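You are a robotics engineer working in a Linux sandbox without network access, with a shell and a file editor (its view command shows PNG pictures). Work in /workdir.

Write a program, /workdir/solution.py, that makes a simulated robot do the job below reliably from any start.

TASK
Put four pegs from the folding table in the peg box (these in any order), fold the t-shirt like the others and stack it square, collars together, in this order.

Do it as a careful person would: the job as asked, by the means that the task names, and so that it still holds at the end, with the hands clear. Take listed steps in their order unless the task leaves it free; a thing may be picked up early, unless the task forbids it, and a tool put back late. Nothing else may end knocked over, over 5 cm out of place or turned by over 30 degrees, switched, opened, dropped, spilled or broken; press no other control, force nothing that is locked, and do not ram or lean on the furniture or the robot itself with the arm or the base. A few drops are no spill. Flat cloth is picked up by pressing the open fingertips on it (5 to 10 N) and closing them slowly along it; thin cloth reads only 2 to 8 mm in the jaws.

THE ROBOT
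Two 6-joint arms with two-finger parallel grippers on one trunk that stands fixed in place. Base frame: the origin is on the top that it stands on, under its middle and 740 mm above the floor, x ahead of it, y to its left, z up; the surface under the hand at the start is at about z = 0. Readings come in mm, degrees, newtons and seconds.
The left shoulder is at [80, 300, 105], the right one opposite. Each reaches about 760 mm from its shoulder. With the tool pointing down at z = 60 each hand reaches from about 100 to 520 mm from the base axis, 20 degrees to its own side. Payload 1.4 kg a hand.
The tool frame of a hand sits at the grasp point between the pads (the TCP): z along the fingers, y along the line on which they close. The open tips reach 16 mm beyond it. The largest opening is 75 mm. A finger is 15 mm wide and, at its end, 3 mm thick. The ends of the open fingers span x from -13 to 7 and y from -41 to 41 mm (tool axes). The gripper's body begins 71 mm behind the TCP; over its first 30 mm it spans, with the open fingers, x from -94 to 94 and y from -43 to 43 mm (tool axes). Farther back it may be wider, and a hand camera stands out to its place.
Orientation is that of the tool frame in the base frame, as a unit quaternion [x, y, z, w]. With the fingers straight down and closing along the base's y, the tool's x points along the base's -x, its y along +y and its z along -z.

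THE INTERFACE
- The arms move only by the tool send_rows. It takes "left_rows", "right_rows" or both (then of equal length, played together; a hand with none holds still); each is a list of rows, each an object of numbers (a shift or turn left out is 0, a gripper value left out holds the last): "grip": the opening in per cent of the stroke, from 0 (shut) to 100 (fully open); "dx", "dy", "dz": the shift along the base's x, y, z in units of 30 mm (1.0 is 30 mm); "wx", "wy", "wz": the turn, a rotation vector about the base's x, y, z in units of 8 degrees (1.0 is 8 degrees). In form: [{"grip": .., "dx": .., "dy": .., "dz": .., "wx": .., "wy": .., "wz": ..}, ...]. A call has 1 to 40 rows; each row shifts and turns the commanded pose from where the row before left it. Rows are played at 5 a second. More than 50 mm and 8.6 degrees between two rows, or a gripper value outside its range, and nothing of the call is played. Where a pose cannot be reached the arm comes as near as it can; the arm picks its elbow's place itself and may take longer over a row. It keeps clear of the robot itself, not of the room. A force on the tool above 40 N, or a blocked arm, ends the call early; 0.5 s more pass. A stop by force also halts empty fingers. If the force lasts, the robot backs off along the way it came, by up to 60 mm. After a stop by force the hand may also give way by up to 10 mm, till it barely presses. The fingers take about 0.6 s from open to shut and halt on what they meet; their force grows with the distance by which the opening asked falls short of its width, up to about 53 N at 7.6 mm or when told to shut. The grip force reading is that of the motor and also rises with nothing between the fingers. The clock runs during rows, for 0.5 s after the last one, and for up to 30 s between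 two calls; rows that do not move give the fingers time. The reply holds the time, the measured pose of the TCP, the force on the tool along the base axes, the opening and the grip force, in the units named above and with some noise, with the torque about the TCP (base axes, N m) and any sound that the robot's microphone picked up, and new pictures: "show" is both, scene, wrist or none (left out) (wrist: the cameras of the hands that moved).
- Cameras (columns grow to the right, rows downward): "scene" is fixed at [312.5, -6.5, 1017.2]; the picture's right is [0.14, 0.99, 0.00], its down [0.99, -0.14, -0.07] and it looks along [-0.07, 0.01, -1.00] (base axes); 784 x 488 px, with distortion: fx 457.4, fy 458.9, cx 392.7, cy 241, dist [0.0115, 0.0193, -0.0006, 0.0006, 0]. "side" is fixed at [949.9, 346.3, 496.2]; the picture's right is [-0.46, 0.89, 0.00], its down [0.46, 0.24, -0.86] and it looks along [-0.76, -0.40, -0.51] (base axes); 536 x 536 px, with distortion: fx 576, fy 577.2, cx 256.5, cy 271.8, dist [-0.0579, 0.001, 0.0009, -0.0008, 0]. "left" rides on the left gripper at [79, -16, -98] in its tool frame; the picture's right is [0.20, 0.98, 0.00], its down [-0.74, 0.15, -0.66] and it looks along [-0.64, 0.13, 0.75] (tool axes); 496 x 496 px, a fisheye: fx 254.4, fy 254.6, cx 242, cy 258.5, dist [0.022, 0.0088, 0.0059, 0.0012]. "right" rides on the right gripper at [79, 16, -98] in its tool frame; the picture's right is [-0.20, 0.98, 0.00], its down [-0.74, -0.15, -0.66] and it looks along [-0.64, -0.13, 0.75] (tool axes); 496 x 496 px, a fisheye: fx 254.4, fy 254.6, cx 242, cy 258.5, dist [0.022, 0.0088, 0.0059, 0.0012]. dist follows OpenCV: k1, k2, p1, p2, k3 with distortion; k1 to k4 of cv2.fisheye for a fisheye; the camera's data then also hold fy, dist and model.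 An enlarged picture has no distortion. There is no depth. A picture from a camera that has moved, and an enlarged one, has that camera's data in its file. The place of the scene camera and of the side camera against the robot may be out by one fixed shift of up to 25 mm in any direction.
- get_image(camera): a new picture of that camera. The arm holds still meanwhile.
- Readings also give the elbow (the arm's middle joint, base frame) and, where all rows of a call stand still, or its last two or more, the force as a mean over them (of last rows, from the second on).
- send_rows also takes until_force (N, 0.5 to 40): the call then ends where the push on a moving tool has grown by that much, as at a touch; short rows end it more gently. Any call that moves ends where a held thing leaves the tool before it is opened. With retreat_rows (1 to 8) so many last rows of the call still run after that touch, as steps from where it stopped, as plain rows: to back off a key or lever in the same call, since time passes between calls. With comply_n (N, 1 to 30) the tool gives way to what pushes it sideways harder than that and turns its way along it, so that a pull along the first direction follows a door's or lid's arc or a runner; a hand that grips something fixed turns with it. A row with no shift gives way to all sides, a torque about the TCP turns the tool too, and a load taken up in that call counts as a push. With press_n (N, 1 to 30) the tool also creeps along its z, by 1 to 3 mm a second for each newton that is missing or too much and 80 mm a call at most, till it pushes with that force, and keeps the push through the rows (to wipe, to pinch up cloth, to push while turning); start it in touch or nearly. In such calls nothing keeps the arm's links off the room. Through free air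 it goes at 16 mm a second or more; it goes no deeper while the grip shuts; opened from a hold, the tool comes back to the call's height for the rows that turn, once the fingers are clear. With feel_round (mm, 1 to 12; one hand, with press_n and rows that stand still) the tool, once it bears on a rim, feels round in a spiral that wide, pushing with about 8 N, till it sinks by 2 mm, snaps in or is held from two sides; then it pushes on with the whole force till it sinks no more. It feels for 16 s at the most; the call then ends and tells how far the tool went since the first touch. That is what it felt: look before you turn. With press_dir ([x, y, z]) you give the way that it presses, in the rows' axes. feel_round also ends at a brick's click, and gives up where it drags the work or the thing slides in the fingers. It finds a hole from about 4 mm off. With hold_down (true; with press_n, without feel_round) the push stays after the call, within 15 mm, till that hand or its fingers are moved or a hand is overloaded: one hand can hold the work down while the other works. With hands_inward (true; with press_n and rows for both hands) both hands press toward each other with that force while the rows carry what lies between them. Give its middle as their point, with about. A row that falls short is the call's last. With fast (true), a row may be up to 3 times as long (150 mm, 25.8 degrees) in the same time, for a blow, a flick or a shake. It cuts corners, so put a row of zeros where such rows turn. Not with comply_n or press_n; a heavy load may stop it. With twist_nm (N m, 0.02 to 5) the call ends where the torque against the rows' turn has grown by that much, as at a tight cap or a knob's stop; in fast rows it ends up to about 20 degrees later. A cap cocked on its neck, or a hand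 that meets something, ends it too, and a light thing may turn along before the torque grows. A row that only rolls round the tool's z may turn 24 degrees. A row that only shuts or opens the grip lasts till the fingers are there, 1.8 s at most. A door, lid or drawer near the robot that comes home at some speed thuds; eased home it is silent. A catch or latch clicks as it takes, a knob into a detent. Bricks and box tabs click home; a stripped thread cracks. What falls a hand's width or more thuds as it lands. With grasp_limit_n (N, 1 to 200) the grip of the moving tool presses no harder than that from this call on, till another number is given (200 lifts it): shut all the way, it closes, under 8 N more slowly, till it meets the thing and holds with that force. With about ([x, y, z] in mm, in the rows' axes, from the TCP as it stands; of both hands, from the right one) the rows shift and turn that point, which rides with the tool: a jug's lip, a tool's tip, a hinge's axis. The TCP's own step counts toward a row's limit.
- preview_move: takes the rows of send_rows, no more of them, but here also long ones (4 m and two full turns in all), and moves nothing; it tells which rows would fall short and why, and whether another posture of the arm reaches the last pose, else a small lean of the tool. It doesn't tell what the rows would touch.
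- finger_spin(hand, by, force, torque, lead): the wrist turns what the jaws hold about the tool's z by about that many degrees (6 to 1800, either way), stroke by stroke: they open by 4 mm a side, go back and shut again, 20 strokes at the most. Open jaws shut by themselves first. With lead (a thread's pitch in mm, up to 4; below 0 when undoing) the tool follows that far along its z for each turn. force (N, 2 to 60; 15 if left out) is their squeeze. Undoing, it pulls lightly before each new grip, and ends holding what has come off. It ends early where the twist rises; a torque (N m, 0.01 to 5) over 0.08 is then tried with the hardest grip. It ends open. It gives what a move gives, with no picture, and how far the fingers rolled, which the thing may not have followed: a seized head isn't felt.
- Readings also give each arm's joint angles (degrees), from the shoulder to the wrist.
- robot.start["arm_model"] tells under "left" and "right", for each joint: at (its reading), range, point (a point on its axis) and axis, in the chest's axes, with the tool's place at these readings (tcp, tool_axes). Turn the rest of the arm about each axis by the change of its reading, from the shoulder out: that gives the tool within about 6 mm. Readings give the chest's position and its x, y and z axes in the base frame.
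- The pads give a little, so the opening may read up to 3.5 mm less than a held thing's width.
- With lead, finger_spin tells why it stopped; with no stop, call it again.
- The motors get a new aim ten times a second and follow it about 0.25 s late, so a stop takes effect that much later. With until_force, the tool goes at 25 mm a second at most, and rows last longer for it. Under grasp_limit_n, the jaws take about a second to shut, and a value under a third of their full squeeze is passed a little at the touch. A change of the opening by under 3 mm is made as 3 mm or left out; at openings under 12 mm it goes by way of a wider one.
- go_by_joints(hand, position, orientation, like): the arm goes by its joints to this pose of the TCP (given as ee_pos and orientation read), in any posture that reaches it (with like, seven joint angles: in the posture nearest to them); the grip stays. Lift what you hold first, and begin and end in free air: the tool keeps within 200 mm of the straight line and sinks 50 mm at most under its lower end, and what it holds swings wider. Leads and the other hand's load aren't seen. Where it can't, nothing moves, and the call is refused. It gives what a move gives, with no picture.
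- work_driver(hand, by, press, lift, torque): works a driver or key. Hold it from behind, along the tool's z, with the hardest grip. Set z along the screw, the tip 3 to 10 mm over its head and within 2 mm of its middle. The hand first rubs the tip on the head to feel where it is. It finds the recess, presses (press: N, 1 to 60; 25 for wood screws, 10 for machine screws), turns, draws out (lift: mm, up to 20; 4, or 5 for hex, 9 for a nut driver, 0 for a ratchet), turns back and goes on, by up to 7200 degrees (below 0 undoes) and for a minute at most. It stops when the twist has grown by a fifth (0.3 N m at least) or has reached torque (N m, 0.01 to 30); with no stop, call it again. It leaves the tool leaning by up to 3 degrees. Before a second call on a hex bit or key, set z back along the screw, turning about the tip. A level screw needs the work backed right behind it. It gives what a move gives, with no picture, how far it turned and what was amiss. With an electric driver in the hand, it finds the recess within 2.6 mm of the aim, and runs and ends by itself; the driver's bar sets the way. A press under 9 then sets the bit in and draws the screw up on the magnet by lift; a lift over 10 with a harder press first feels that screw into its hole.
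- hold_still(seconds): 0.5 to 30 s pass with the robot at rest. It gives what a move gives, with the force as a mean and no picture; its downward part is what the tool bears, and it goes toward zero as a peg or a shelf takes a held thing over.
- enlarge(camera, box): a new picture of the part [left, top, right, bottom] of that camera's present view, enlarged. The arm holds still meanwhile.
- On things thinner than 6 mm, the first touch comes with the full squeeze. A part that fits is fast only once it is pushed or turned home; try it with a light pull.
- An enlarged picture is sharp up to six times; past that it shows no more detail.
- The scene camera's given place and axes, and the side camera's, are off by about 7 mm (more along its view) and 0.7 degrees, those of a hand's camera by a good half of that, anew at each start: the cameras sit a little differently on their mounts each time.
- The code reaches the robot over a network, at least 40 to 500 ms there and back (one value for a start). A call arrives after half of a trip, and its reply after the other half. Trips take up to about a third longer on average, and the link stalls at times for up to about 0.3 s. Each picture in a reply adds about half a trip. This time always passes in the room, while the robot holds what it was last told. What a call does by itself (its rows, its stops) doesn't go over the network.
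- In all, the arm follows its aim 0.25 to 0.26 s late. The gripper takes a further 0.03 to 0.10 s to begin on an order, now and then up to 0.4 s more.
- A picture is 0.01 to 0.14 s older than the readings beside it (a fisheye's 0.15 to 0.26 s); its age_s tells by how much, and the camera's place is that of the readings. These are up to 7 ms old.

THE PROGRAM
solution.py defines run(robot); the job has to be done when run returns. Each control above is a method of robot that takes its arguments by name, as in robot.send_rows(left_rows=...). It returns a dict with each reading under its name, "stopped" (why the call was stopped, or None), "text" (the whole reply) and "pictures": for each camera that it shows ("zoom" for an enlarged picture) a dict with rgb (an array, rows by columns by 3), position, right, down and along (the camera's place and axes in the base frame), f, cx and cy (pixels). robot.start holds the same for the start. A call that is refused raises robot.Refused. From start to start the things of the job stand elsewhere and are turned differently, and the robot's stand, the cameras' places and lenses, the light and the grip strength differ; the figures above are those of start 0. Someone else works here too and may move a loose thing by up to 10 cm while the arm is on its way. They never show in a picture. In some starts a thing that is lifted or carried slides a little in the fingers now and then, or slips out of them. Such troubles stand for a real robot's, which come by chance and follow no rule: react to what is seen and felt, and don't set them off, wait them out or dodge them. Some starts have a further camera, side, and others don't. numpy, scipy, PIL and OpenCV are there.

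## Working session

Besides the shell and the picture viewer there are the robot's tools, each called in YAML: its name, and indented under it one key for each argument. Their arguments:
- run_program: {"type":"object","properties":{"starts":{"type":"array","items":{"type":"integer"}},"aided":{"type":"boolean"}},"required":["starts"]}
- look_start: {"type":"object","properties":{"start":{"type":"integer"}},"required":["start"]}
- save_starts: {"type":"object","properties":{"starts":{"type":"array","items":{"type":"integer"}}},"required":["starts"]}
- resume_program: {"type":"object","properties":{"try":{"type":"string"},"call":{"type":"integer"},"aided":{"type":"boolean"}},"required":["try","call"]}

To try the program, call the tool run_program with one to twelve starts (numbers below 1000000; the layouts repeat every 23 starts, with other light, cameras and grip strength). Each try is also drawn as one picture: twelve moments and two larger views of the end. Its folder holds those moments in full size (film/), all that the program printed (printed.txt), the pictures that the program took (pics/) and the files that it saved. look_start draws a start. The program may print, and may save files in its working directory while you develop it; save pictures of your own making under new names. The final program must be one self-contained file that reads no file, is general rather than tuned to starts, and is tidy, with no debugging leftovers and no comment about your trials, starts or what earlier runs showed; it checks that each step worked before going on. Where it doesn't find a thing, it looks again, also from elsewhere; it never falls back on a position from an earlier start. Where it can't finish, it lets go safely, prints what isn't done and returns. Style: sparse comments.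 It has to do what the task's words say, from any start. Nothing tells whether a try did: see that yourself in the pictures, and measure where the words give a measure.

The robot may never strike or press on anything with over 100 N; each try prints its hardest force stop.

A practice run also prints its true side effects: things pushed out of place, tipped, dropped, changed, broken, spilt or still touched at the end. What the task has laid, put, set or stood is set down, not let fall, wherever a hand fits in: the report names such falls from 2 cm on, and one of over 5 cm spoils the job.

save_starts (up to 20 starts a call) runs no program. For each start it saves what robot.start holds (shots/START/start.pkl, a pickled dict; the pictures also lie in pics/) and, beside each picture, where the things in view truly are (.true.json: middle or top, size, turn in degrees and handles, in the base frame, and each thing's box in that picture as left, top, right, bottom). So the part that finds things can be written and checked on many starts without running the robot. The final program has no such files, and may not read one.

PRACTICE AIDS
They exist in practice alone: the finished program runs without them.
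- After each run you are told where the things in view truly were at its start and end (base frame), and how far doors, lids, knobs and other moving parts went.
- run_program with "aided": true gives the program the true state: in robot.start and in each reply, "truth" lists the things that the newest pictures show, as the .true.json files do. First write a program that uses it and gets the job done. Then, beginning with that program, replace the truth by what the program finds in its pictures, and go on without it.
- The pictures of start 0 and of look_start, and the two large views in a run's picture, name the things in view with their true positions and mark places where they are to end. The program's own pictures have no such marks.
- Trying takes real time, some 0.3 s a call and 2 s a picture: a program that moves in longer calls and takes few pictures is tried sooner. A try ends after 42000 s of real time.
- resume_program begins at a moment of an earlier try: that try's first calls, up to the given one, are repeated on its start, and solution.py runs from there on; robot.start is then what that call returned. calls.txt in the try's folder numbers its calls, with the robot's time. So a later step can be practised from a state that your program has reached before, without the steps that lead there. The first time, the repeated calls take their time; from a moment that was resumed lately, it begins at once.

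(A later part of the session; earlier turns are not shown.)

```bash
cd /workdir; cat src/h_fold.py src/i_pile.py
```

```text
class Folder(Cloth):
    """Folds the spread shirt like those on the pile: both sides in, then the collar over onto the hem."""

    def __init__(self, bench):
        super().__init__(bench)
        self.size = np.array(bench.pile[2:]) + (3, 2)
        self.patience = 2

    def expect(self, excess, what):
        """Gives up a fold that is beyond a limit; after a few such, only one that is far beyond it."""
        note('expect', what, excess)  # dev
        if excess > (0 if self.patience > 0 else 15):
            self.patience -= 1
            raise Spoilt(what)

    def insist(self, step):
        """Repeats a step for as long as its pinch comes up empty and the shirt stays as it was."""
        for _ in range(3):
            with contextlib.suppress(Missed):
                return step()
        raise Spoilt('the cloth could not be pinched')

    def pinch_in_turn(self, paths, creeps, early):
        """The hand that reaches across takes its corner and lifts it inward, which makes room for the other arm."""
        path, late = paths[early], OTHER[early]
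        self.pinch({early: path}, creeps)
        self.carry({early: path[2:WAIT + 1]}, 150)
        try:
            self.pinch({late: paths[late]}, creeps)
        except Missed:
            self.rig.park([late])
            self.rig.move({early: [path[2], raised(path[1], path[1][2] + 4)]}, 130)
            self.let_go([early])
            raise

    def turn_over(self, options, line, insides, thickness, sweep, early=None):
        """Carries a flap across a fold line, given as a frame that heads the way the flap goes."""
        def creep(hand, w):
            return (JAW / 2 - 2) * closing_way(w, insides[hand])

        def arc(hand, w):
            s, u = line.of(w[:2] + creep(hand, w))
            path = [waypoint(line(s * math.cos(a) - thickness * a / math.pi, u),
                             w[2] + (14 - 0.62 * s) * math.sin(a) + (thickness + 4) * a / math.pi, w[3], w[4:])
                    for a in np.radians((30, 65, 100, 135, 160, 180))]
            end = self.rig.arms[hand].within(path[-1])
            return path[:-1] + [raised(end, thickness + 4 + tip_drop(end, 26))]

        paths = self.choose(options, arc, early)
        if paths is None:
            self.miss('the flap is out of reach')
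        creeps = {h: creep(h, path[1]) for h, path in paths.items()}
        if early:
            self.pinch_in_turn(paths, creeps, early)
            paths[early][2] = paths[early][WAIT]
        else:
            self.pinch(paths, creeps)
        self.carry({h: path[2:] for h, path in paths.items()}, [130, 190, 190, 190, 150, 90], rest=1)
        note('turned', {h: self.rig.pos(h) - p[-1][:3] for h, p in paths.items()})  # dev
        self.let_go(paths, dict.fromkeys(paths, sweep * line.axes[0]), 20 + sweep)

    def fold_side(self, mask, hem, hand, offsets):
        """Folds a side in along the line that lies so far from the middle at the hem and at the sleeve."""
        side, rim = SIDE[hand], outline(mask)
        s, u = hem.of(rim).T * [[1], [side]]
        sleeve = rim[np.argmax(np.where(s > 240, u - 0.15 * np.abs(s - 345), -999))]
        into, inset = inward(mask, sleeve), 17 + 4 * self.misses
        corner = hem(s[(u > 90) & (u < 125)].min() + 17, side * (np.percentile(u[(s < 110) & (u > 120)], 70) - inset))
        ends = hem([(20, side * offsets[0]), (345, side * offsets[1])])
        line = Frame(ends[0], heading(ends[1] - ends[0]) - 90 * side)
        options = {hand: self.pinches(hand, sleeve + (inset + 2) * into, line.head, 0.6),
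                   OTHER[hand]: self.pinches(OTHER[hand], corner, line.head, 0.4)}
        self.turn_over(options, line, {hand: into, OTHER[hand]: way(hem.head - 45 * side)}, 6, 9, OTHER[hand])

    def fold_sides(self):
        half = self.size[1] / 2
        offsets = half + np.array([-12.5, -3.0])
        mask, hem = self.spread()

        def first():
            nonlocal mask, hem
            if self.misses:
                mask = self.see()
                hem = register(mask, hem, body_pattern())
            self.fold_side(mask, hem, 'left', offsets)

        self.insist(first)
        pattern = hem.of(outline(mask))[::3]

        def second():
            mask = self.see()
            fit = register(mask, hem, pattern[(pattern[:, 0] > 40) & (pattern[:, 1] < 50)])
            off = edges(mask, fit, (110, 170, 230, 290, 350))[0] - half + 7
            note('left folded', fit, off)  # dev
            self.expect(max(np.abs(off).max() - 20, fit.of(GRID[mask])[:, 1].max() - half - 24), 'the left side is not folded straight')
            self.fold_side(mask, fit, 'right', offsets - 0.6 * np.clip([off[:2].mean(), off[2:].mean()], -14, 14))

        self.insist(second)
        return hem.head

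    def end_pinches(self, mask, frame, turn, inset, depth, height=0.0):
        """Pinches for both corners of the far end of a strip or a packet, whose width is taken over some depth."""
        s, u = frame.of(outline(mask)).T
        right, left = np.percentile(u[s > s.max() - depth], (3, 97))
        options = {}
        for hand in HANDS:
            across = (left + right) / 2 + np.clip((left - right) / 2 - 14, 55, 71) * SIDE[hand]
            end = s[np.abs(u - across - 8 * SIDE[hand]) < 6].max(initial=s.max() - 50)
            options[hand] = self.pinches(hand, frame(end - inset - 4 * self.misses, across), frame.head + turn * SIDE[hand], 1.2, height)
        return options

    def fold_collar(self, head):
        mask = self.see()
        centre, yaw, long, _ = measure_packet(mask)
        head += wrap(yaw - head, 180)
        strip = Frame(centre + long / 2 * way(head), head)
        left, right = edges(mask, strip, (-320, -260, -200, -140, -80))
        note('strip', strip, long, left, right)  # dev
        self.expect(max(np.abs(left - right - self.size[1] + 7)[2:].max() - 22, np.ptp(strip.of(GRID[mask])[:, 1]) - self.size[1] - 32,
                        abs(long - SHIRT_LENGTH - 8) - 40), 'the sides are not folded straight')
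        overhang = max(0, SHIRT_LENGTH + 10 - long) if (grown(mask, 6) & ~self.bench.table).any() else 0
        line = Frame(strip(overhang - self.size[0] - 12, 0), head + 180)
        self.turn_over(self.end_pinches(mask, strip, 45, 14, 130), line, {h: way(head - 135 * SIDE[h]) for h in HANDS}, 12, 25)
        return head

    def untidiness(self, packet):
        return max(np.abs(packet.size - self.size).max() - 20, packet.bulge - 15, 100 * (0.88 - packet.fill))

    def fold(self):
        """Returns the folded shirt's mask and the heading of its fold."""
        head = self.fold_sides()
        head = self.insist(lambda: self.fold_collar(head))
        mask = self.see(8.0)
        packet = Packet(mask, head)
        self.expect(max(self.untidiness(packet) - 10, packet.flare - 15, packet.size[1] - self.size[1] - 15), 'the collar is not folded over straight')
        self.expect((500 - self.print_area) / 26, 'the front of the t-shirt does not lie on top')
        return mask, head


def spin(deg):
    return np.exp(1j * np.radians(deg))


def level(z):
    """Complex numbers as points of the table."""
    return np.stack([np.real(z), np.imag(z)], -1)


def fingertip(arm, p, yaw, lean):
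    """The waypoint that has the shut fingertips skim the table at p; a far-reaching arm is soft and has to bear down."""
    w = waypoint(p, 0, yaw, lean)
    w[:3] = at(p - 14 * attitude(w)[:2, 2], np.interp(arm.span(p), (300, 480, 660), (4, 0, -15)) + tip_drop(w, 0))
    return w


class Pile:
    """The pile of folded shirts, which a fingertip pushes into reach of both hands and back. Its frame heads for the fold."""

    def __init__(self, bench):
        self.bench, self.rig = bench, bench.rig
        centre, collar, self.length, self.width = bench.pile
        self.home = self.rest = self.frame = Frame(centre, wrap(collar + 180))
        self.top, self.extent, self.bias = PILE_TOP, (self.length, self.width), np.zeros(3)
        self.note_cloth(np.zeros(GRID.shape[:2], bool))
        self.sides, self.slants, self.turns, self.lengths, backs, asides = np.array(list(self.strokes())).T
        self.contacts = spin(self.sides) * (1j * asides - backs) - 6 * (self.sides % 180 > 0)

    def strokes(self):
        """Pushes on a side that move the pile along an arc: the slanted force's lever sets the bend."""
        for side, slant, bend, length in itertools.product((0, 90, 180, 270), (0, -9, 9), (0, -0.15, 0.15, -0.3, 0.3), (25, 55, 95, 145)):
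            back = (self.width if side % 180 else self.length) / 2 - 1
            aside = -(math.radians(bend) * 72 ** 2 + back * way(slant)[1]) / way(slant)[0]
            if abs(aside) < 62 and abs(bend) * length < 30:
                yield side, slant, bend * length, length, back, aside

    def note_cloth(self, mask):
        self.cloth, self.free = mask, depth_in(self.bench.table & ~mask)
        self.space = depth_in((self.bench.table | np.roll(self.bench.table, 22, 0)) & ~mask)

    def mask(self, view):
        table = self.bench.table
        if self.top > PILE_TOP:
            return shirt_mask(view, table, PILE_TOP + 8)
        mask = pile_mask(view, table)[0]
        if mask.sum() * CELL ** 2 > 1.15 * self.length * self.width:
            mask = largest(mask & view.backed_by(table, PILE_TOP))
        return mask

    def locate(self, before=None):
        """Measures where the pile lies, given where it is expected and where it was."""
        loaded, known = self.top > PILE_TOP, [self.frame, before or self.frame]
        spots = [known[0].origin, known[1].origin, self.home.origin]
        view = self.bench.look()
        for attempt, radius in enumerate((150, 200, 170, 220, 170, 220, 0)):
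            mask = self.mask(view) if view else None
            if view and mask.sum() > 6000 and (grown(mask, 6) & ~view.plan(PILE_TOP)[1]).sum() < 60:
                centre, yaw, length, width = measure_packet(mask)
                note('pile at', centre, yaw, length, width, self.frame)  # dev
                if dist((length, width), self.extent) < (22 + 6 * attempt if loaded else max(18, 5 * attempt)):
                    guess = min(known, key=lambda frame: dist(frame.origin, centre)).head
                    head = guess + wrap(yaw - guess, 90 if loaded else 180) - self.bias[2]
                    self.frame = Frame(Frame(centre, head)(-self.bias[:2]), head)
                    self.bench.pile = self.frame.origin, head + 180, self.length, self.width
                    return
            if radius:
                spots = [GRID[mask].mean(0)] + spots if view and mask.sum() > 2500 else spots
                view = self.rig.peek(spots[0], radius)
                spots = spots[1:] + spots[:1]
        raise Failed('the pile was lost from sight')

    def showing(self, view, cover):
        """How far the pile reaches beyond its supposed place, if it shows past the fold of the shirt that covers it."""
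        bright, _, blue, _ = tints(view, PILE_TOP)
        stations = np.arange(-150.0, 150.0)

        def profile(image, middle=0, half=40):
            band = np.dstack(np.meshgrid(stations + self.length / 2, np.linspace(middle - half, middle + half, 11)))
            return np.median(sample(image.astype(np.float32), self.frame(band)), 0)

        beyond = stations > stations[profile(cover) > 0.5].max(initial=-150)
        beside = max(0, *(np.median(profile(bright - blue, side * 135, 15)[beyond][:14]) for side in (1, -1)))
        yellow = profile(bright - blue)[beyond] - beside
        peak = yellow[:14].argmax()
        ended = yellow[peak:] < yellow[peak] / 2
        return stations[beyond][peak + ended.argmax()] if yellow[peak] > 0.2 and ended.any() else None

    def follow(self, cover):
        """Notes how far the pile has been drawn along by the shirt laid on it."""
        ahead, view = self.frame(self.length / 2 + 30, 0), self.bench.look()
        if not view.plan(PILE_TOP)[1][filled(rectangle(ahead, self.frame.head, 80, 240))].all():
            view = self.rig.peek(ahead, 140) or view
        shift = self.showing(view, cover)
        note('showing', shift)  # dev
        if shift is not None:
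            self.frame = Frame(self.frame(shift, 0), self.frame.head)
            self.bench.pile = self.frame.origin, self.frame.head + 180, self.length, self.width

    def load(self, mask):
        """Notes how the outline has changed with the shirt on top."""
        centre, yaw, *self.extent = measure_packet(mask)
        self.top, self.bias = PILE_TOP + 22, np.r_[self.frame.of(centre), wrap(yaw - self.frame.head, 90)]
        self.note_cloth(np.zeros_like(mask))

    def room(self, centre, head):
        """How far the pile stays off the table's edge and the cloth, at poses with complex centres."""
        ring = along(rectangle(np.zeros(2), 0, self.length, self.width)[[0, 1, 2, 3, 0]], 55) @ (1, 1j)
        return sample(self.space, level(centre[..., None] + spin(head)[..., None] * ring)).min(-1)

    def pushed(self, centre, head, share=1.0):
        """The poses to which a share of each stroke leads."""
        turns = share * self.turns
        return centre + share * self.lengths * spin(head + self.sides + self.slants + turns / 2), head + turns

    def strain(self, centre, head):
        """How far each stroke's contact lies beyond what each arm reaches with ease."""
        tip, ahead = centre + spin(head) * self.contacts, spin(head + self.sides)
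        reaches = (735, 720, 690, 660, 620, 580, 470, 380) if self.top == PILE_TOP else (735, 715, 680, 635, 570, 490, 420, 360)
        strains = []
        for arm in self.rig.arms.values():
            out = tip - complex(*arm.base)
            reach = np.interp(np.abs(np.angle(ahead / out, deg=True)), (60, 75, 90, 105, 120, 135, 150, 180), reaches)
            strains.append(np.max([np.abs(out) - reach, 200 - np.abs(out), 230 - np.abs(tip), -5 * (62 + arm.side * np.angle(out, deg=True)),
                                   2 * (70 - arm.off_fence(level(tip - 60 * ahead)))], 0))
        return np.array(strains)

    def plan(self, excesses):
        """The strokes that begin the best series of pushes to a pose where no excess is left, the best first."""
        centre, head, spent = np.array([[complex(*self.frame.origin)]]), np.array([[self.frame.head]]), np.zeros((1, 1))
        first = np.arange(len(self.sides))[None]
        ratings = np.full(first.size, np.inf)

        def lack(*pose):
            return 1.5 * np.maximum(np.array(excesses(*pose)) + 14, 0).sum(0)

        idle = lack(centre, head).item()
        for _ in range(6):
            end = self.pushed(centre, head)
            strain = np.maximum(self.strain(centre, head), self.strain(*end)).min(0)
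            landing = sample(self.free, level(centre + spin(head) * (self.contacts - 36 * spin(self.sides))))
            spent = spent + 10 + 0.02 * self.lengths + 0.08 * (np.abs(self.turns) + np.abs(self.slants)) + np.interp(strain, (-30, 0, 30, 300), (0, 4, 60, 9000))
            room = np.minimum(self.room(*end) - 0.13 * self.lengths, self.room(*self.pushed(centre, head, 0.5)) - 0.07 * self.lengths)
            spent = spent + 3 * np.maximum(8 - room, 0) + np.maximum(15 - landing, 0)
            spent = spent + 0.0015 * self.lengths ** 2 * (end[0].real > 640)
            total = (spent + lack(*end)).ravel()
            first = np.broadcast_to(first, spent.shape).ravel()
            np.minimum.at(ratings, first, total)
            order = np.argsort(total)[:6000]
            cells = np.c_[level(end[0].ravel()[order]) // 22, end[1].ravel()[order] // 9]
            kept = order[np.sort(np.unique(cells, axis=0, return_index=True)[1])[:150]]
            centre, head, spent, first = (values.ravel()[kept, None] for values in (*end, spent, first))
        note('plan', np.sort(ratings)[:3])  # dev
        return [stroke for stroke in np.argsort(ratings)[:25] if ratings[stroke] < idle + 8]

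    def clearance(self, hand, w, frame):
        """How far the gripper stays off the table, the cloth on it and the pile."""
        points = self.rig.arms[hand].shell(raised(w, tip_drop(w, 0)))
        beside = (np.abs(frame.of(points[:, :2])) - (self.length / 2 - 6, self.width / 2 - 6)).max(1)
        return min((points[:, 2] - 2 - 20 * sample(self.cloth, points)).min(), np.maximum(beside, points[:, 2] - self.top - 3).min())

    def pushers(self, hand, contacts, frames):
        """(cost, hand, path) of the ways to lead the fingertips through contacts, which head the way of the push."""
        arm = self.rig.arms[hand]
        for ahead, roll in itertools.product((8, 22, 35), range(-120, 121, 30)):
            path = []
            for contact in contacts:
                az = arm.radial(contact.origin)
                ways = (fingertip(arm, contact.origin, az + roll, ahead * contact.axes[0] + extra * way(az)) for extra in sorted(range(-30, 70, 5), key=abs))
                path += itertools.islice((w for w in ways if arm.margin(w) > 3.5), 1)
            room = min(self.clearance(hand, *pair) for pair in zip(path, frames)) if len(path) == len(contacts) else -99
            if room > -2:
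                lean = max(math.hypot(*w[4:]) for w in path)
                yield 0.5 * lean + 14 * (ahead < 20) - 3 * min(room, 10) + 0.02 * abs(roll) + 3 * max(0, 8 - arm.room(arm.sweep(path))), hand, path

    def land(self, hand, w):
        """Brings the fingertips down to the table, where they meet only the bottom shirt; returns whether they got there."""
        rig = self.rig
        rig.move({hand: [raised(w, 50), w]}, speed=[170, 80], rest=1)
        for _ in range(3):
            height = rig.pos(hand)[2] - tip_drop(w, 0)
            note('floor', height)  # dev
            if not 6 < height < 24:
                break
            rig.move({hand: rig.here(hand, rig.aim[hand][2] - min(height - 2, 8))}, speed=40, rest=1)
        return height < 10

    def push(self, stroke):
        """Makes a stroke with a fingertip on the bottom shirt; returns whether an arm can."""
        rig, start = self.rig, (complex(*self.frame.origin), self.frame.head)
        shares, gaps = np.array([(0, 0, 0.33, 0.67, 1, 1), (36, 10, 0, 0, 0, 20)])
        slips = 0.012 * self.slants[stroke] * self.lengths[stroke] * shares
        frames = [Frame(level(centres[stroke]), heads[stroke]) for centres, heads in (self.pushed(*start, share) for share in shares)]
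        contacts = [Frame(f(level(self.contacts[stroke] + offset * spin(self.sides[stroke]))), f.head + self.sides[stroke])
                    for f, offset in zip(frames, 1j * slips - gaps)]
        able = [hand for hand, strain in zip(HANDS, self.strain(*start)[:, stroke]) if strain < 40]
        for _, hand, path in sorted((o for h in able for o in self.pushers(h, contacts, frames)), key=lambda o: o[0])[:6:2]:
            if rig.can_follow({hand: [raised(path[0], 110)] + path}):
                note('push', hand, self.sides[stroke], self.slants[stroke], self.turns[stroke], self.lengths[stroke], self.frame, frames[-1], path[1], path[-2])  # dev
                landed = rig.travel({hand: raised(path[0], 110)}, opening=0) and self.land(hand, path[0])
                if landed and (rig.move({hand: path[1:-1]}, speed=[70, 100, 100, 100], rest=1)
                               or rig.move({hand: [rig.here(hand, rig.pos(hand)[2] + 5), raised(path[-2], path[-2][2] + 7)]}, speed=70, rest=1)):
                    self.frame = frames[-1]
                note('pushed', rig.pos(hand) - rig.aim[hand][:3], rig.pos(hand)[2] - tip_drop(path[-2], 0))  # dev
                back = rig.here(hand, shift=landed * (path[-1][:2] - path[-2][:2]))
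                rig.move({hand: [raised(back, back[2] + 15), raised(back, 150)]}, speed=[100, 230])
                return True
        return False

    def slide(self, excesses):
        """Pushes the pile till none of the excesses of its pose is above zero. Returns the largest that is left."""
        for pushes in itertools.count():
            before = self.frame
            left = np.max(excesses(np.array([complex(*before.origin)]), np.array([before.head])))
            note('left', left)  # dev
            strokes = self.plan(excesses) if left >= 2.5 * max(0, pushes - 3) and pushes < 14 else []
            stroke = next(filter(self.push, strokes), None)
            if stroke is None:
                return left
            expected = self.frame
            self.locate(before)
            if expected is not before:
                self.learn(stroke, self.frame.head - expected.head)

    def learn(self, stroke, overturn):
        """Shifts the contacts on a side against the turn that a push made beyond its plan."""
        lever = math.radians(overturn) * 72 ** 2 / (self.lengths[stroke] + 90)
        self.contacts[self.sides == self.sides[stroke]] += 1j * spin(self.sides[stroke]) * np.clip(lever, -6, 6)

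    def slide_to(self, goal):
        return self.slide(lambda centre, head: [np.abs(centre - complex(*goal.origin)) - 20, 2 * (np.abs(head - goal.head) - 11)])

    def lies_at(self, goal):
        return dist(self.frame.origin, goal.origin) < 40 and abs(self.frame.head - goal.head) < 22

    def go_home(self):
        if self.frame is not self.home:
            self.locate()
            self.slide_to(self.home)
        if not self.lies_at(self.home):
            raise Failed('the pile is not back in its place')

    def out_of_line(self, packet, centre, head):
        """By how much a pose of the pile keeps both hands from drawing a packet, given by its frame, straight onto it."""
        bearing = np.angle(centre - complex(*packet.origin), deg=True)
        excesses = [17 - self.room(centre, head), 4 * (np.abs(bearing - packet.head) - 11), 4 * (np.abs(bearing - head) - 11)]
        folds = [centre + spin(head) * complex(self.length / 2 - 15, 70 * SIDE[hand]) - complex(*arm.base) for hand, arm in self.rig.arms.items()]
        return excesses + [np.abs(fold) - 620 for fold in folds]
```

```bash
cd /workdir; cat src/g_cloth.py
```

```text
JAW = 35.0
FIRM_PINCH, SLIGHT_PINCH = 1.55, 0.65
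WAIT = 3
SPREAD_WIDE = np.array([(320, 160), (90, 160), (50, 250), (0, 250), (0, -250), (50, -250), (90, -160), (320, -160), (320, 160)], float)
TURNS = (0, 20, -20, 40, -40, 65, -65, 90)


class Spoilt(Exception):
    """A move with the cloth went wrong; the shirt has to be looked at anew."""


class Missed(Spoilt):
    """The cloth was not taken hold of, and lies as it did."""


def closing_way(w, toward):
    """The level direction in which the jaws close, on the side of a given direction."""
    line = unit(attitude(w)[:2, 1])
    return line * math.copysign(1, line @ toward)


class Cloth:
    """Seeing, pinching and laying the shirt. The stage tells how it was laid last, and held by which points."""

    def __init__(self, bench):
        self.bench, self.rig = bench, bench.rig
        self.frame = self.laid = self.choose_frame(bench.pile)[1]
        self.stage, self.held = 'heap', {}
        self.print_area = 0
        self.misses, self.lays_left = 0, 24

    @property
    def print_shows(self):
        return self.print_area > 100

    def choose_frame(self, pile):
        """(cost, frame) where the spread shirt lies clear of pile, box, table edge and trunk, and within reach of both hands."""
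        bench, arms = self.bench, self.rig.arms
        room = depth_in(bench.table & ~filled(rectangle(*pile)) & (GRID[..., 0] > 85))
        off_box = depth_in(~filled(rectangle(*bench.box, *BOX[:2])))
        seen = View(self.rig.robot.start['pictures']['scene']).moved(self.rig.scene_error).plan()[1].astype(np.float32)
        shirt, swept = along(SHIRT, 30), along(np.array([(90, 240), (400, 200), (460, 0), (400, -200), (90, -240)], float), 30)

        def cost(frame):
            excess = [2 * (20 - sample(room, frame(shirt)).min()), -sample(room, frame(swept)).min(), 28 - sample(off_box, frame(shirt)).min()]
            for hand, arm in arms.items():
                side = SIDE[hand]
                across = frame(40, -140 * side)
                pole = abs(arm.base @ way(heading(across - arm.base) + 90))
                excess += [1.5 * (168 - arm.span(frame(5, 146 * side))), 0.4 * (arm.span(across) - 480), 2 * (120 - pole),
                           0.4 * (arm.span(frame(330, -50 * side)) - 540), 0.7 * (arm.span(frame(470, 140 * side)) - 590)]
            unseen = 1 - sample(seen, frame(shirt)).mean()
            return np.sum(np.maximum(excess, 0) ** 2) + 3 * abs(frame.head) + 0.3 * dist(frame.origin, (132, 0)) + 600 * unseen

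        frames = [Frame((x, y), head) for x in range(108, 190, 8) for y in range(-90, 61, 10) for head in range(-30, 31, 5)]
        best = min(frames, key=cost)
        note('frame', best.origin, best.head, cost(best))  # dev
        return cost(best), best

    def place(self, shape, holds):
        """The frame near the working frame in which a shape lies clear on the table, and the hands have room at their holds."""
        arms, points = self.rig.arms, np.array([point for _, point in holds], float)
        off_pile, off_edge = depth_in(~filled(rectangle(*self.bench.pile))), depth_in(self.bench.table & (GRID[..., 0] > 85))

        def cost(frame):
            spans = np.array([arms[hand].span(frame(point)) for hand, point in holds])
            excess = np.r_[2 * (20 - sample(off_pile, frame(shape)).min()), 3 * (55 - sample(off_pile, frame(points))),
                           15 - sample(off_edge, frame(shape)).min(), 1.6 * (32 - sample(off_edge, frame(points))), 2 * (190 - spans), spans - 580]
            return np.sum(np.maximum(excess, 0) ** 2) + 3 * abs(frame.head - self.frame.head) + 0.5 * dist(frame.origin, self.frame.origin)

        shifts = itertools.product(range(-45, 140, 15), range(-140, 61, 20), range(-24, 25, 6))
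        best = min((Frame(self.frame(s, u), self.frame.head + turn) for s, u, turn in shifts), key=cost)
        note('place', best, cost(best))  # dev
        return best

    def see(self, z=4.0, likely=()):
        """The shirt's mask on the table, pieced together from as many pictures as it takes."""
        view = self.bench.look(self.frame([(-30, -300), (-30, 300), (500, 300), (500, -300)]))
        cloth, white, known = np.zeros((3, *GRID.shape[:2]), bool)
        spots = [np.array(spot, float) for spot in (*likely, *SEARCH_SPOTS)]
        for attempt in range(10):
            if view is not None:
                shown, pale, seen = cloth_in(view, self.bench.table, z)
                seen = grown(seen, -4)
                cloth |= shown & seen & ~known
                white |= pale & seen & ~known
                known |= seen
            mask = ndimage.binary_fill_holes(largest(cloth))
            cut = grown(mask, 6) & ~known & self.bench.table
            if mask.sum() > 3000 and (cut.sum() < 15 or attempt > 4):
                self.print_area = (white & mask).sum()
                note('mask', np.packbits(mask))  # dev
                return mask
            if attempt == 0:
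                view = self.rig.scene_view()
            else:
                view = self.rig.peek(GRID[largest(cut)].mean(0) if mask.sum() > 500 and cut.any() else spots.pop(0), 130)
        raise Failed('the t-shirt was not found')

    def footprint(self, mask):
        """A heap's mask less the table that it merely hides from the scene camera."""
        centre = GRID[mask].mean(0)
        behind = heading(centre - self.rig.robot.start['pictures']['scene']['position'][:2])
        for turn in (0, 100, -100, 180):
            if loose_end(mask)[1] >= 24:
                break
            view = self.rig.peek(centre + 110 * way(behind + turn), 110)
            if view is not None:
                shown, _, seen = cloth_in(view, self.bench.table)
                carved = largest(mask & (grown(shown, 2) | ~grown(seen, -4)))
                mask = ndimage.binary_fill_holes(carved) if carved.sum() > 0.6 * mask.sum() else mask
        return mask

    def pinches(self, hand, p, closing, strictness=0.3, height=None):
        """(cost, waypoint) of the ways to pinch at p, closing as nearly as may be along a heading, best with both fingertips down."""
        height = self.bench.ground(p) if height is None else height
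        return [(0.6 * cost + strictness * abs(turn) + 4 * abs(tilt), w - np.r_[15 * attitude(w)[:2, 2], 0, 0, 0, 0])
                for turn, tilt in itertools.product(TURNS, (0, 6, -6, 12, -12))
                for cost, w in self.bench.grips(hand, p, closing + turn, JAW, height, (tilt,))]

    def tip_pinches(self, hand, mask, tip):
        into = inward(mask, tip)
        return self.pinches(hand, tip + (18 + 4 * self.misses) * into, heading(into))

    def hem_pinches(self, hand, mask, corner, other, across):
        """Pinches for a corner of the hem, closing across the hem or along it."""
        hem = Frame(corner, heading(other - corner))
        side = np.sign(hem.of(GRID[mask])[:, 1].mean())
        s, u = hem.of(outline(mask)).T * [[1], [side]]
        start = s[(u > 8) & (u < 30)].min(initial=10)
        edge = u[np.abs(s - start - 30) < 10].min(initial=10)
        spot = hem(start + 19 + 3 * across, side * (edge + 9 + 4 * (across + self.misses)))
        return self.pinches(hand, spot, hem.head + 90 * across, 0.8)

    def shortlist(self, hand, options, onward, lead):
        """(cost, path, spheres) of a hand's cheapest pinches that differ and that keep the arm clear."""
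        arm, kept, attitudes = self.rig.arms[hand], [], []
        for cost, w in sorted(options, key=lambda option: option[0]):
            R = attitude(w)
            if len(kept) < 30 and all(np.sum(R * other) < 1 + 2 * math.cos(math.radians(9)) for other in attitudes):
                attitudes.append(R)
                path = [raised(w, w[2] + 55), w] + onward(hand, w)
                spheres = arm.sweep(path + [raised(path[-1], path[-1][2] + 55)])
                tips, (low, high) = fingertips(w, JAW)[:, :2], self.bench.limits
                room = min(arm.room(spheres), (tips - low).min(), (high - tips).min(),
                           self.bench.headroom(hand, w, JAW), self.bench.headroom(hand, path[-1], 26))
                spheres[:2 * lead] = spheres[2 * lead]
                kept += [(cost + 3 * max(0, 8 + 4 * self.misses - room), path, spheres)] if room > -3 else []
        return kept

    def choose(self, options, onward=lambda hand, w: [], early=None):
        """The paths, from above the pinch on, of the best pinches that the hands can make together; else None.
        An early hand goes first, and waits for the other at its waypoint WAIT."""
        def cost(both):
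            gap = gaps_between(both[0][2], both[1][2]).min() if len(both) > 1 else 99
            return sum(option[0] for option in both) + 0.7 * max(0, 32 - gap) + 3 * max(0, 16 - gap) + 6 * max(0, 4 - gap)

        def possible(paths):
            courses = {h: [p[0], raised(p[1], p[1][2] - 14), *p[1:], raised(p[-1], p[-1][2] + 30)] for h, p in paths.items()}
            if early:
                alone = courses[early][:WAIT + 2]
                courses[early][:WAIT + 2] = alone[-1:] * len(alone)
                return self.rig.can_follow({early: alone}) and self.rig.can_follow(courses)
            return self.rig.can_follow(courses)

        lists = [self.shortlist(hand, found, onward, WAIT * (hand == early)) for hand, found in options.items()]
        ranked, refused = [(cost(both), both) for both in itertools.product(*lists)], []
        for _ in range(min(14, len(ranked))):
            _, both = min(ranked, key=lambda r: r[0] + 12 * sum(option is other for option in r[1] for other in refused))
            ranked = [r for r in ranked if r[1] is not both]
            paths = {hand: option[1] for hand, option in zip(options, both)}
            note('try', cost(both), [option[0] for option in both])  # dev
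            if possible(paths):
                return paths
            refused += both
        return None

    def press_and_close(self, grips, creep, effort):
        rig, jaw = self.rig, JAW + 6 * effort
        depths = {h: np.interp(rig.arms[h].span(w), (180, 400, 600), (6, 11, 17)) * (1 + 0.3 * effort) for h, w in grips.items()}
        if not rig.move({h: [raised(w, w[2] + 24), raised(w, w[2] - depths[h])] for h, w in grips.items()}, [150, 62], opening=jaw):
            return False
        lacking = {h: np.clip(depths[h] - 1 - (rig.pos(h)[2] - rig.aim[h][2]), 0, 8) for h in grips}
        note('lacking', effort, lacking, {h: rig.pos(h) - w[:3] for h, w in grips.items()})  # dev
        rows = {h: [rig.here(h, rig.aim[h][2] - lacking[h] + wiggle, share * creep[h] if creep else (0, 0))
                    for share, wiggle in ((0, -1.2), (0.3, 0), (0.55, -1.2), (0.8, 0), (1, -1.2))] for h in grips}
        return rig.play(rows, {1: 0.77 * jaw, 2: 0.55 * jaw, 3: 12, 4: 0})

    def pinch(self, paths, creep=None):
        """Presses the open fingertips on the cloth and closes them slowly, shifting by creep meanwhile; an empty hand tries harder."""
        rig = self.rig
        note('pinch', {hand: path[1] for hand, path in paths.items()})  # dev
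        if not rig.travel({hand: path[0] for hand, path in paths.items()}, opening=JAW):
            self.miss('the arms did not get to the cloth')
        for effort in range(3):
            empty = {hand: path[1] for hand, path in paths.items() if not (effort and self.holding([hand], FIRM_PINCH))}
            if not self.press_and_close(empty, creep, effort):
                break
            if self.holding(paths, FIRM_PINCH if effort < 2 else SLIGHT_PINCH):
                self.stage, self.misses = 'heap', 0
                return
        self.let_go(paths)
        self.miss('a pinch came up empty')

    def miss(self, why):
        self.misses = min(self.misses + 1, 3)
        raise Missed(why)

    def holding(self, hands, least=SLIGHT_PINCH):
        return all(least < self.rig.width(hand) < 20 for hand in hands)

    def let_go(self, hands, shifts=None, speed=20):
        rig, shifts = self.rig, shifts or dict.fromkeys(hands, (0, 0))
        rig.move({h: [rig.here(h, rig.aim[h][2] + rise, shifts[h]) for rise in (0, 20, 55)] for h in hands},
                 speed=[speed, 60, 200], opening=[26, None, None])

    def carry(self, paths, speed=230.0, **options):
        """Moves the held cloth; after a slip or a stop one hand lays it out."""
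        if self.rig.move(paths, speed, **options) and self.holding(paths):
            return
        note('carry failed', self.rig.last['text'][:200])  # dev
        held = [hand for hand in paths if self.holding([hand])]
        for hand in paths:
            if hand not in held[:1]:
                self.let_go([hand])
                self.rig.park([hand])
        if held:
            self.set_down(held[0])
        raise Spoilt('the cloth slipped or the arm was stopped')

    def set_down(self, hand):
        self.draw_out(hand, hand, 'rough')

    def over(self, hand, p, z, yaw=None):
        az = self.rig.arms[hand].radial(p)
        return waypoint(p, z, az if yaw is None else az + np.clip(yaw - az, -95, 95))

    def draw_out(self, hand, side, stage):
        """Lifts the shirt clear and lays it out long, with the held point toward a side."""
        rig = self.rig
        start, end = np.array([(55, -190), (345, 235)] if hand == side else [(345, -220), (95, 210)]) * (1, SIDE[side])
        line = rectangle((start + end) / 2, heading(end - start), 320, 130)
        start, end = self.place(along(line[[0, 1, 2, 3, 0]], 40), [(hand, end), (side, end), (OTHER[side], start)])([start, end])
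        here = rig.aim[hand]
        rig.move({hand: [raised(here, max(here[2], 130)), self.over(hand, (here[:2] * 3 + start) / 4, max(here[2], 400)),
                         self.over(hand, start, 560)]}, 320)
        if self.holding([hand]):
            rig.move({hand: [self.over(hand, start, 520), self.over(hand, end + 0.06 * (start - end), 50), self.over(hand, end, 24)]},
                     [230, 230, 110])
        if self.holding([hand]):
            self.stage, self.held = stage, {side: end}
        self.let_go([hand])

    def lay_line(self, mask, tip, side, stage='line'):
        options = {hand: self.tip_pinches(hand, mask, tip) for hand in HANDS}
        for hand in sorted(HANDS, key=lambda h: min((cost for cost, _ in options[h]), default=999)):
            paths = self.choose({hand: options[hand]})
            if paths:
                self.pinch(paths)
                return self.draw_out(hand, side, stage)
        self.stage = 'heap'
        raise Spoilt('the tip is out of reach')

    def lay_pair(self, mask, tips, stage):
        """Hangs the shirt taut from two tips and lays it toward the trunk."""
        rig, frame = self.rig, self.frame
        drop, step, widest, near = (410, 12, 300, 25) if stage == 'hem' else (345, 24, 480, 0)
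        across = stage == 'hem' and self.stage != 'hem'
        if stage != 'hem':
            frame = self.place(along(SPREAD_WIDE, 40), [(h, (s, u * SIDE[h])) for h in HANDS for s, u in ((0, 235), (295, 135))])
        turn = wrap(frame.head + 90 - heading(tips['left'] - tips['right']))

        def holding_out(hand, w, gap, s, z):
            return self.over(hand, frame(s, SIDE[hand] * gap / 2), z, w[3] + turn)

        options = {hand: self.hem_pinches(hand, mask, tips[hand], tips[OTHER[hand]], across) if stage == 'hem'
                   else self.tip_pinches(hand, mask, tips[hand]) for hand in HANDS}
        paths = self.choose(options, lambda hand, w: [raised(w, 120), holding_out(hand, w, widest - 10, 290, drop + 60),
                                                      holding_out(hand, w, widest - 10, near + 25, 70)]) or self.choose(options)
        if paths is None:
            side = min(HANDS, key=lambda hand: np.abs(self.frame.of(tips[hand]) - (200, 0)).max())
            return self.lay_line(mask, tips[side], side)
        middle = GRID[mask].mean(0)
        self.pinch(paths, {h: (JAW / 2 - 2) * closing_way(p[1], middle - p[1][:2]) for h, p in paths.items()} if across else None)
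        grips = dict(rig.aim)
        gap, sweep = dist(grips['left'][:2], grips['right'][:2]) - 10, 20 * across

        def both(s, z):
            return {h: holding_out(h, grips[h], gap, s, z) for h in HANDS}

        def fits(s, z):
            spheres = {h: rig.arms[h].sweep(w) for h, w in both(s, z).items()}
            return gaps_between(*spheres.values()).min() > 8 and all(
                rig.arms[h].fitted(w) is not None and rig.arms[h].room(spheres[h]) > 4 for h, w in both(s, z).items())

        self.carry({h: [rig.here(h, 120), both(290, drop + 60)[h]] for h in HANDS}, 300)
        slack = gap - dist(rig.pos('left'), rig.pos('right'))
        while gap + step < widest:
            gap += step
            self.carry(both(290, drop + 60))
            lag = gap - dist(rig.pos('left'), rig.pos('right')) - slack
            note('stretch', gap, lag, slack)  # dev
            if lag > 7:
                gap -= lag
                break
        near = next((s for s in range(near, 120, 5) if fits(s, 22) and fits(s - sweep, 22)), near + 40)
        far = next((s for s in range(near + drop + 90, 200, -5) if fits(s, drop + 25)), 200)
        note('lay', gap, near, far)  # dev
        stations = (far, drop + 25), (near + 45, 50), (near, 22)
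        self.carry({h: [both(*station)[h] for station in stations] for h in HANDS}, [260, 230, 110])
        self.let_go(HANDS, {h: (-sweep, 0 if across else 14 * SIDE[h]) @ frame.axes for h in HANDS}, 34 + sweep / 2)
        self.stage, self.held, self.laid = stage, {h: w[:2] for h, w in both(near, 0).items()}, frame

    def held_tip(self, mask, side, away):
        """The tip of the outline by which the shirt was held on a side."""
        rim = outline(mask)
        offsets = np.linalg.norm(rim - self.held[side], axis=1)
        close = rim[offsets < offsets.min() + 35]
        return close[np.argmax(np.linalg.norm(close - away, axis=1))]

    def open_further(self, mask):
        """One step from a heap by way of a line, the diagonal and the sleeves to a shirt laid by its hem."""
        if self.stage == 'heap':
            mask = self.footprint(mask)
            tip, lobe = loose_end(mask)
            note('lobe', tip, lobe)  # dev
            return self.lay_line(mask, tip, 'right', 'line' if lobe >= 17 else 'rough')
        if self.stage in ('rough', 'line'):
            side, = self.held
            tip = farthest(mask, self.held[side])
            if self.stage == 'rough':
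                return self.lay_line(mask, tip, OTHER[side])
            return self.lay_pair(mask, {side: self.held_tip(mask, side, tip), OTHER[side]: tip}, 'diagonal')
        hem = find_hem(mask, self.laid.head + 180, 9)
        if hem:
            lead = (hem[1] - hem[2]) @ self.frame.axes[1]
            swap = self.print_shows if abs(lead) < 130 else lead < 0
            return self.lay_pair(mask, dict(zip(HANDS, hem[:0:-1] if swap else hem[1:])), 'hem')
        rim = outline(mask)
        tip = rim[np.argmax(self.laid.of(rim)[:, 0])]
        side = max(HANDS, key=lambda hand: dist(self.held[hand], tip))
        if self.stage == 'sleeves':
            return self.lay_line(mask, tip, OTHER[side])
        if self.print_shows:
            return self.lay_line(mask, tip, side)
        return self.lay_pair(mask, {side: self.held_tip(mask, side, tip), OTHER[side]: tip}, 'sleeves')

    def lay_again(self, mask, by_hem):
        """Lays a shirt that has not come out flat by its hem once more, or starts over from a corner."""
        hem = by_hem and find_hem(mask, self.frame.head, 12.5)
        if hem and abs(wrap(hem[0].head - self.frame.head)) < 30:
            return self.lay_pair(mask, dict(zip(HANDS, hem[1:])), 'hem')
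        return self.lay_line(mask, self.held_tip(mask, 'left' if self.print_shows else 'right', self.frame(200, 0)), 'right')

    def spread(self):
        """Opens the shirt out on its front, with the collar away from the trunk. Returns its mask and hem frame."""
        repeats = 0
        while self.lays_left:
            self.lays_left -= 1
            mask = self.see()
            note('stage', self.stage, self.print_shows)  # dev
            with contextlib.suppress(Spoilt):
                if self.stage != 'hem':
                    self.open_further(mask)
                elif self.print_shows:
                    self.lay_again(mask, False)
                else:
                    fit = register(mask, self.frame, body_pattern())
                    note('open', flaws(mask, fit), fit.origin, fit.head)  # dev
                    limits = 18 + 3 * repeats, np.interp(repeats, (0, 2, 5), (12, 17, 50)), 16 + 12 * repeats
                    if (flaws(mask, fit) < limits).all() and dist(fit.origin, self.frame.origin) < 60 and abs(fit.head - self.frame.head) < 25:
                        return mask, fit
                    self.lay_again(mask, repeats % 3 < 2 and self.misses < 3)
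                    repeats += 1
        raise Failed('the t-shirt could not be spread out')
```

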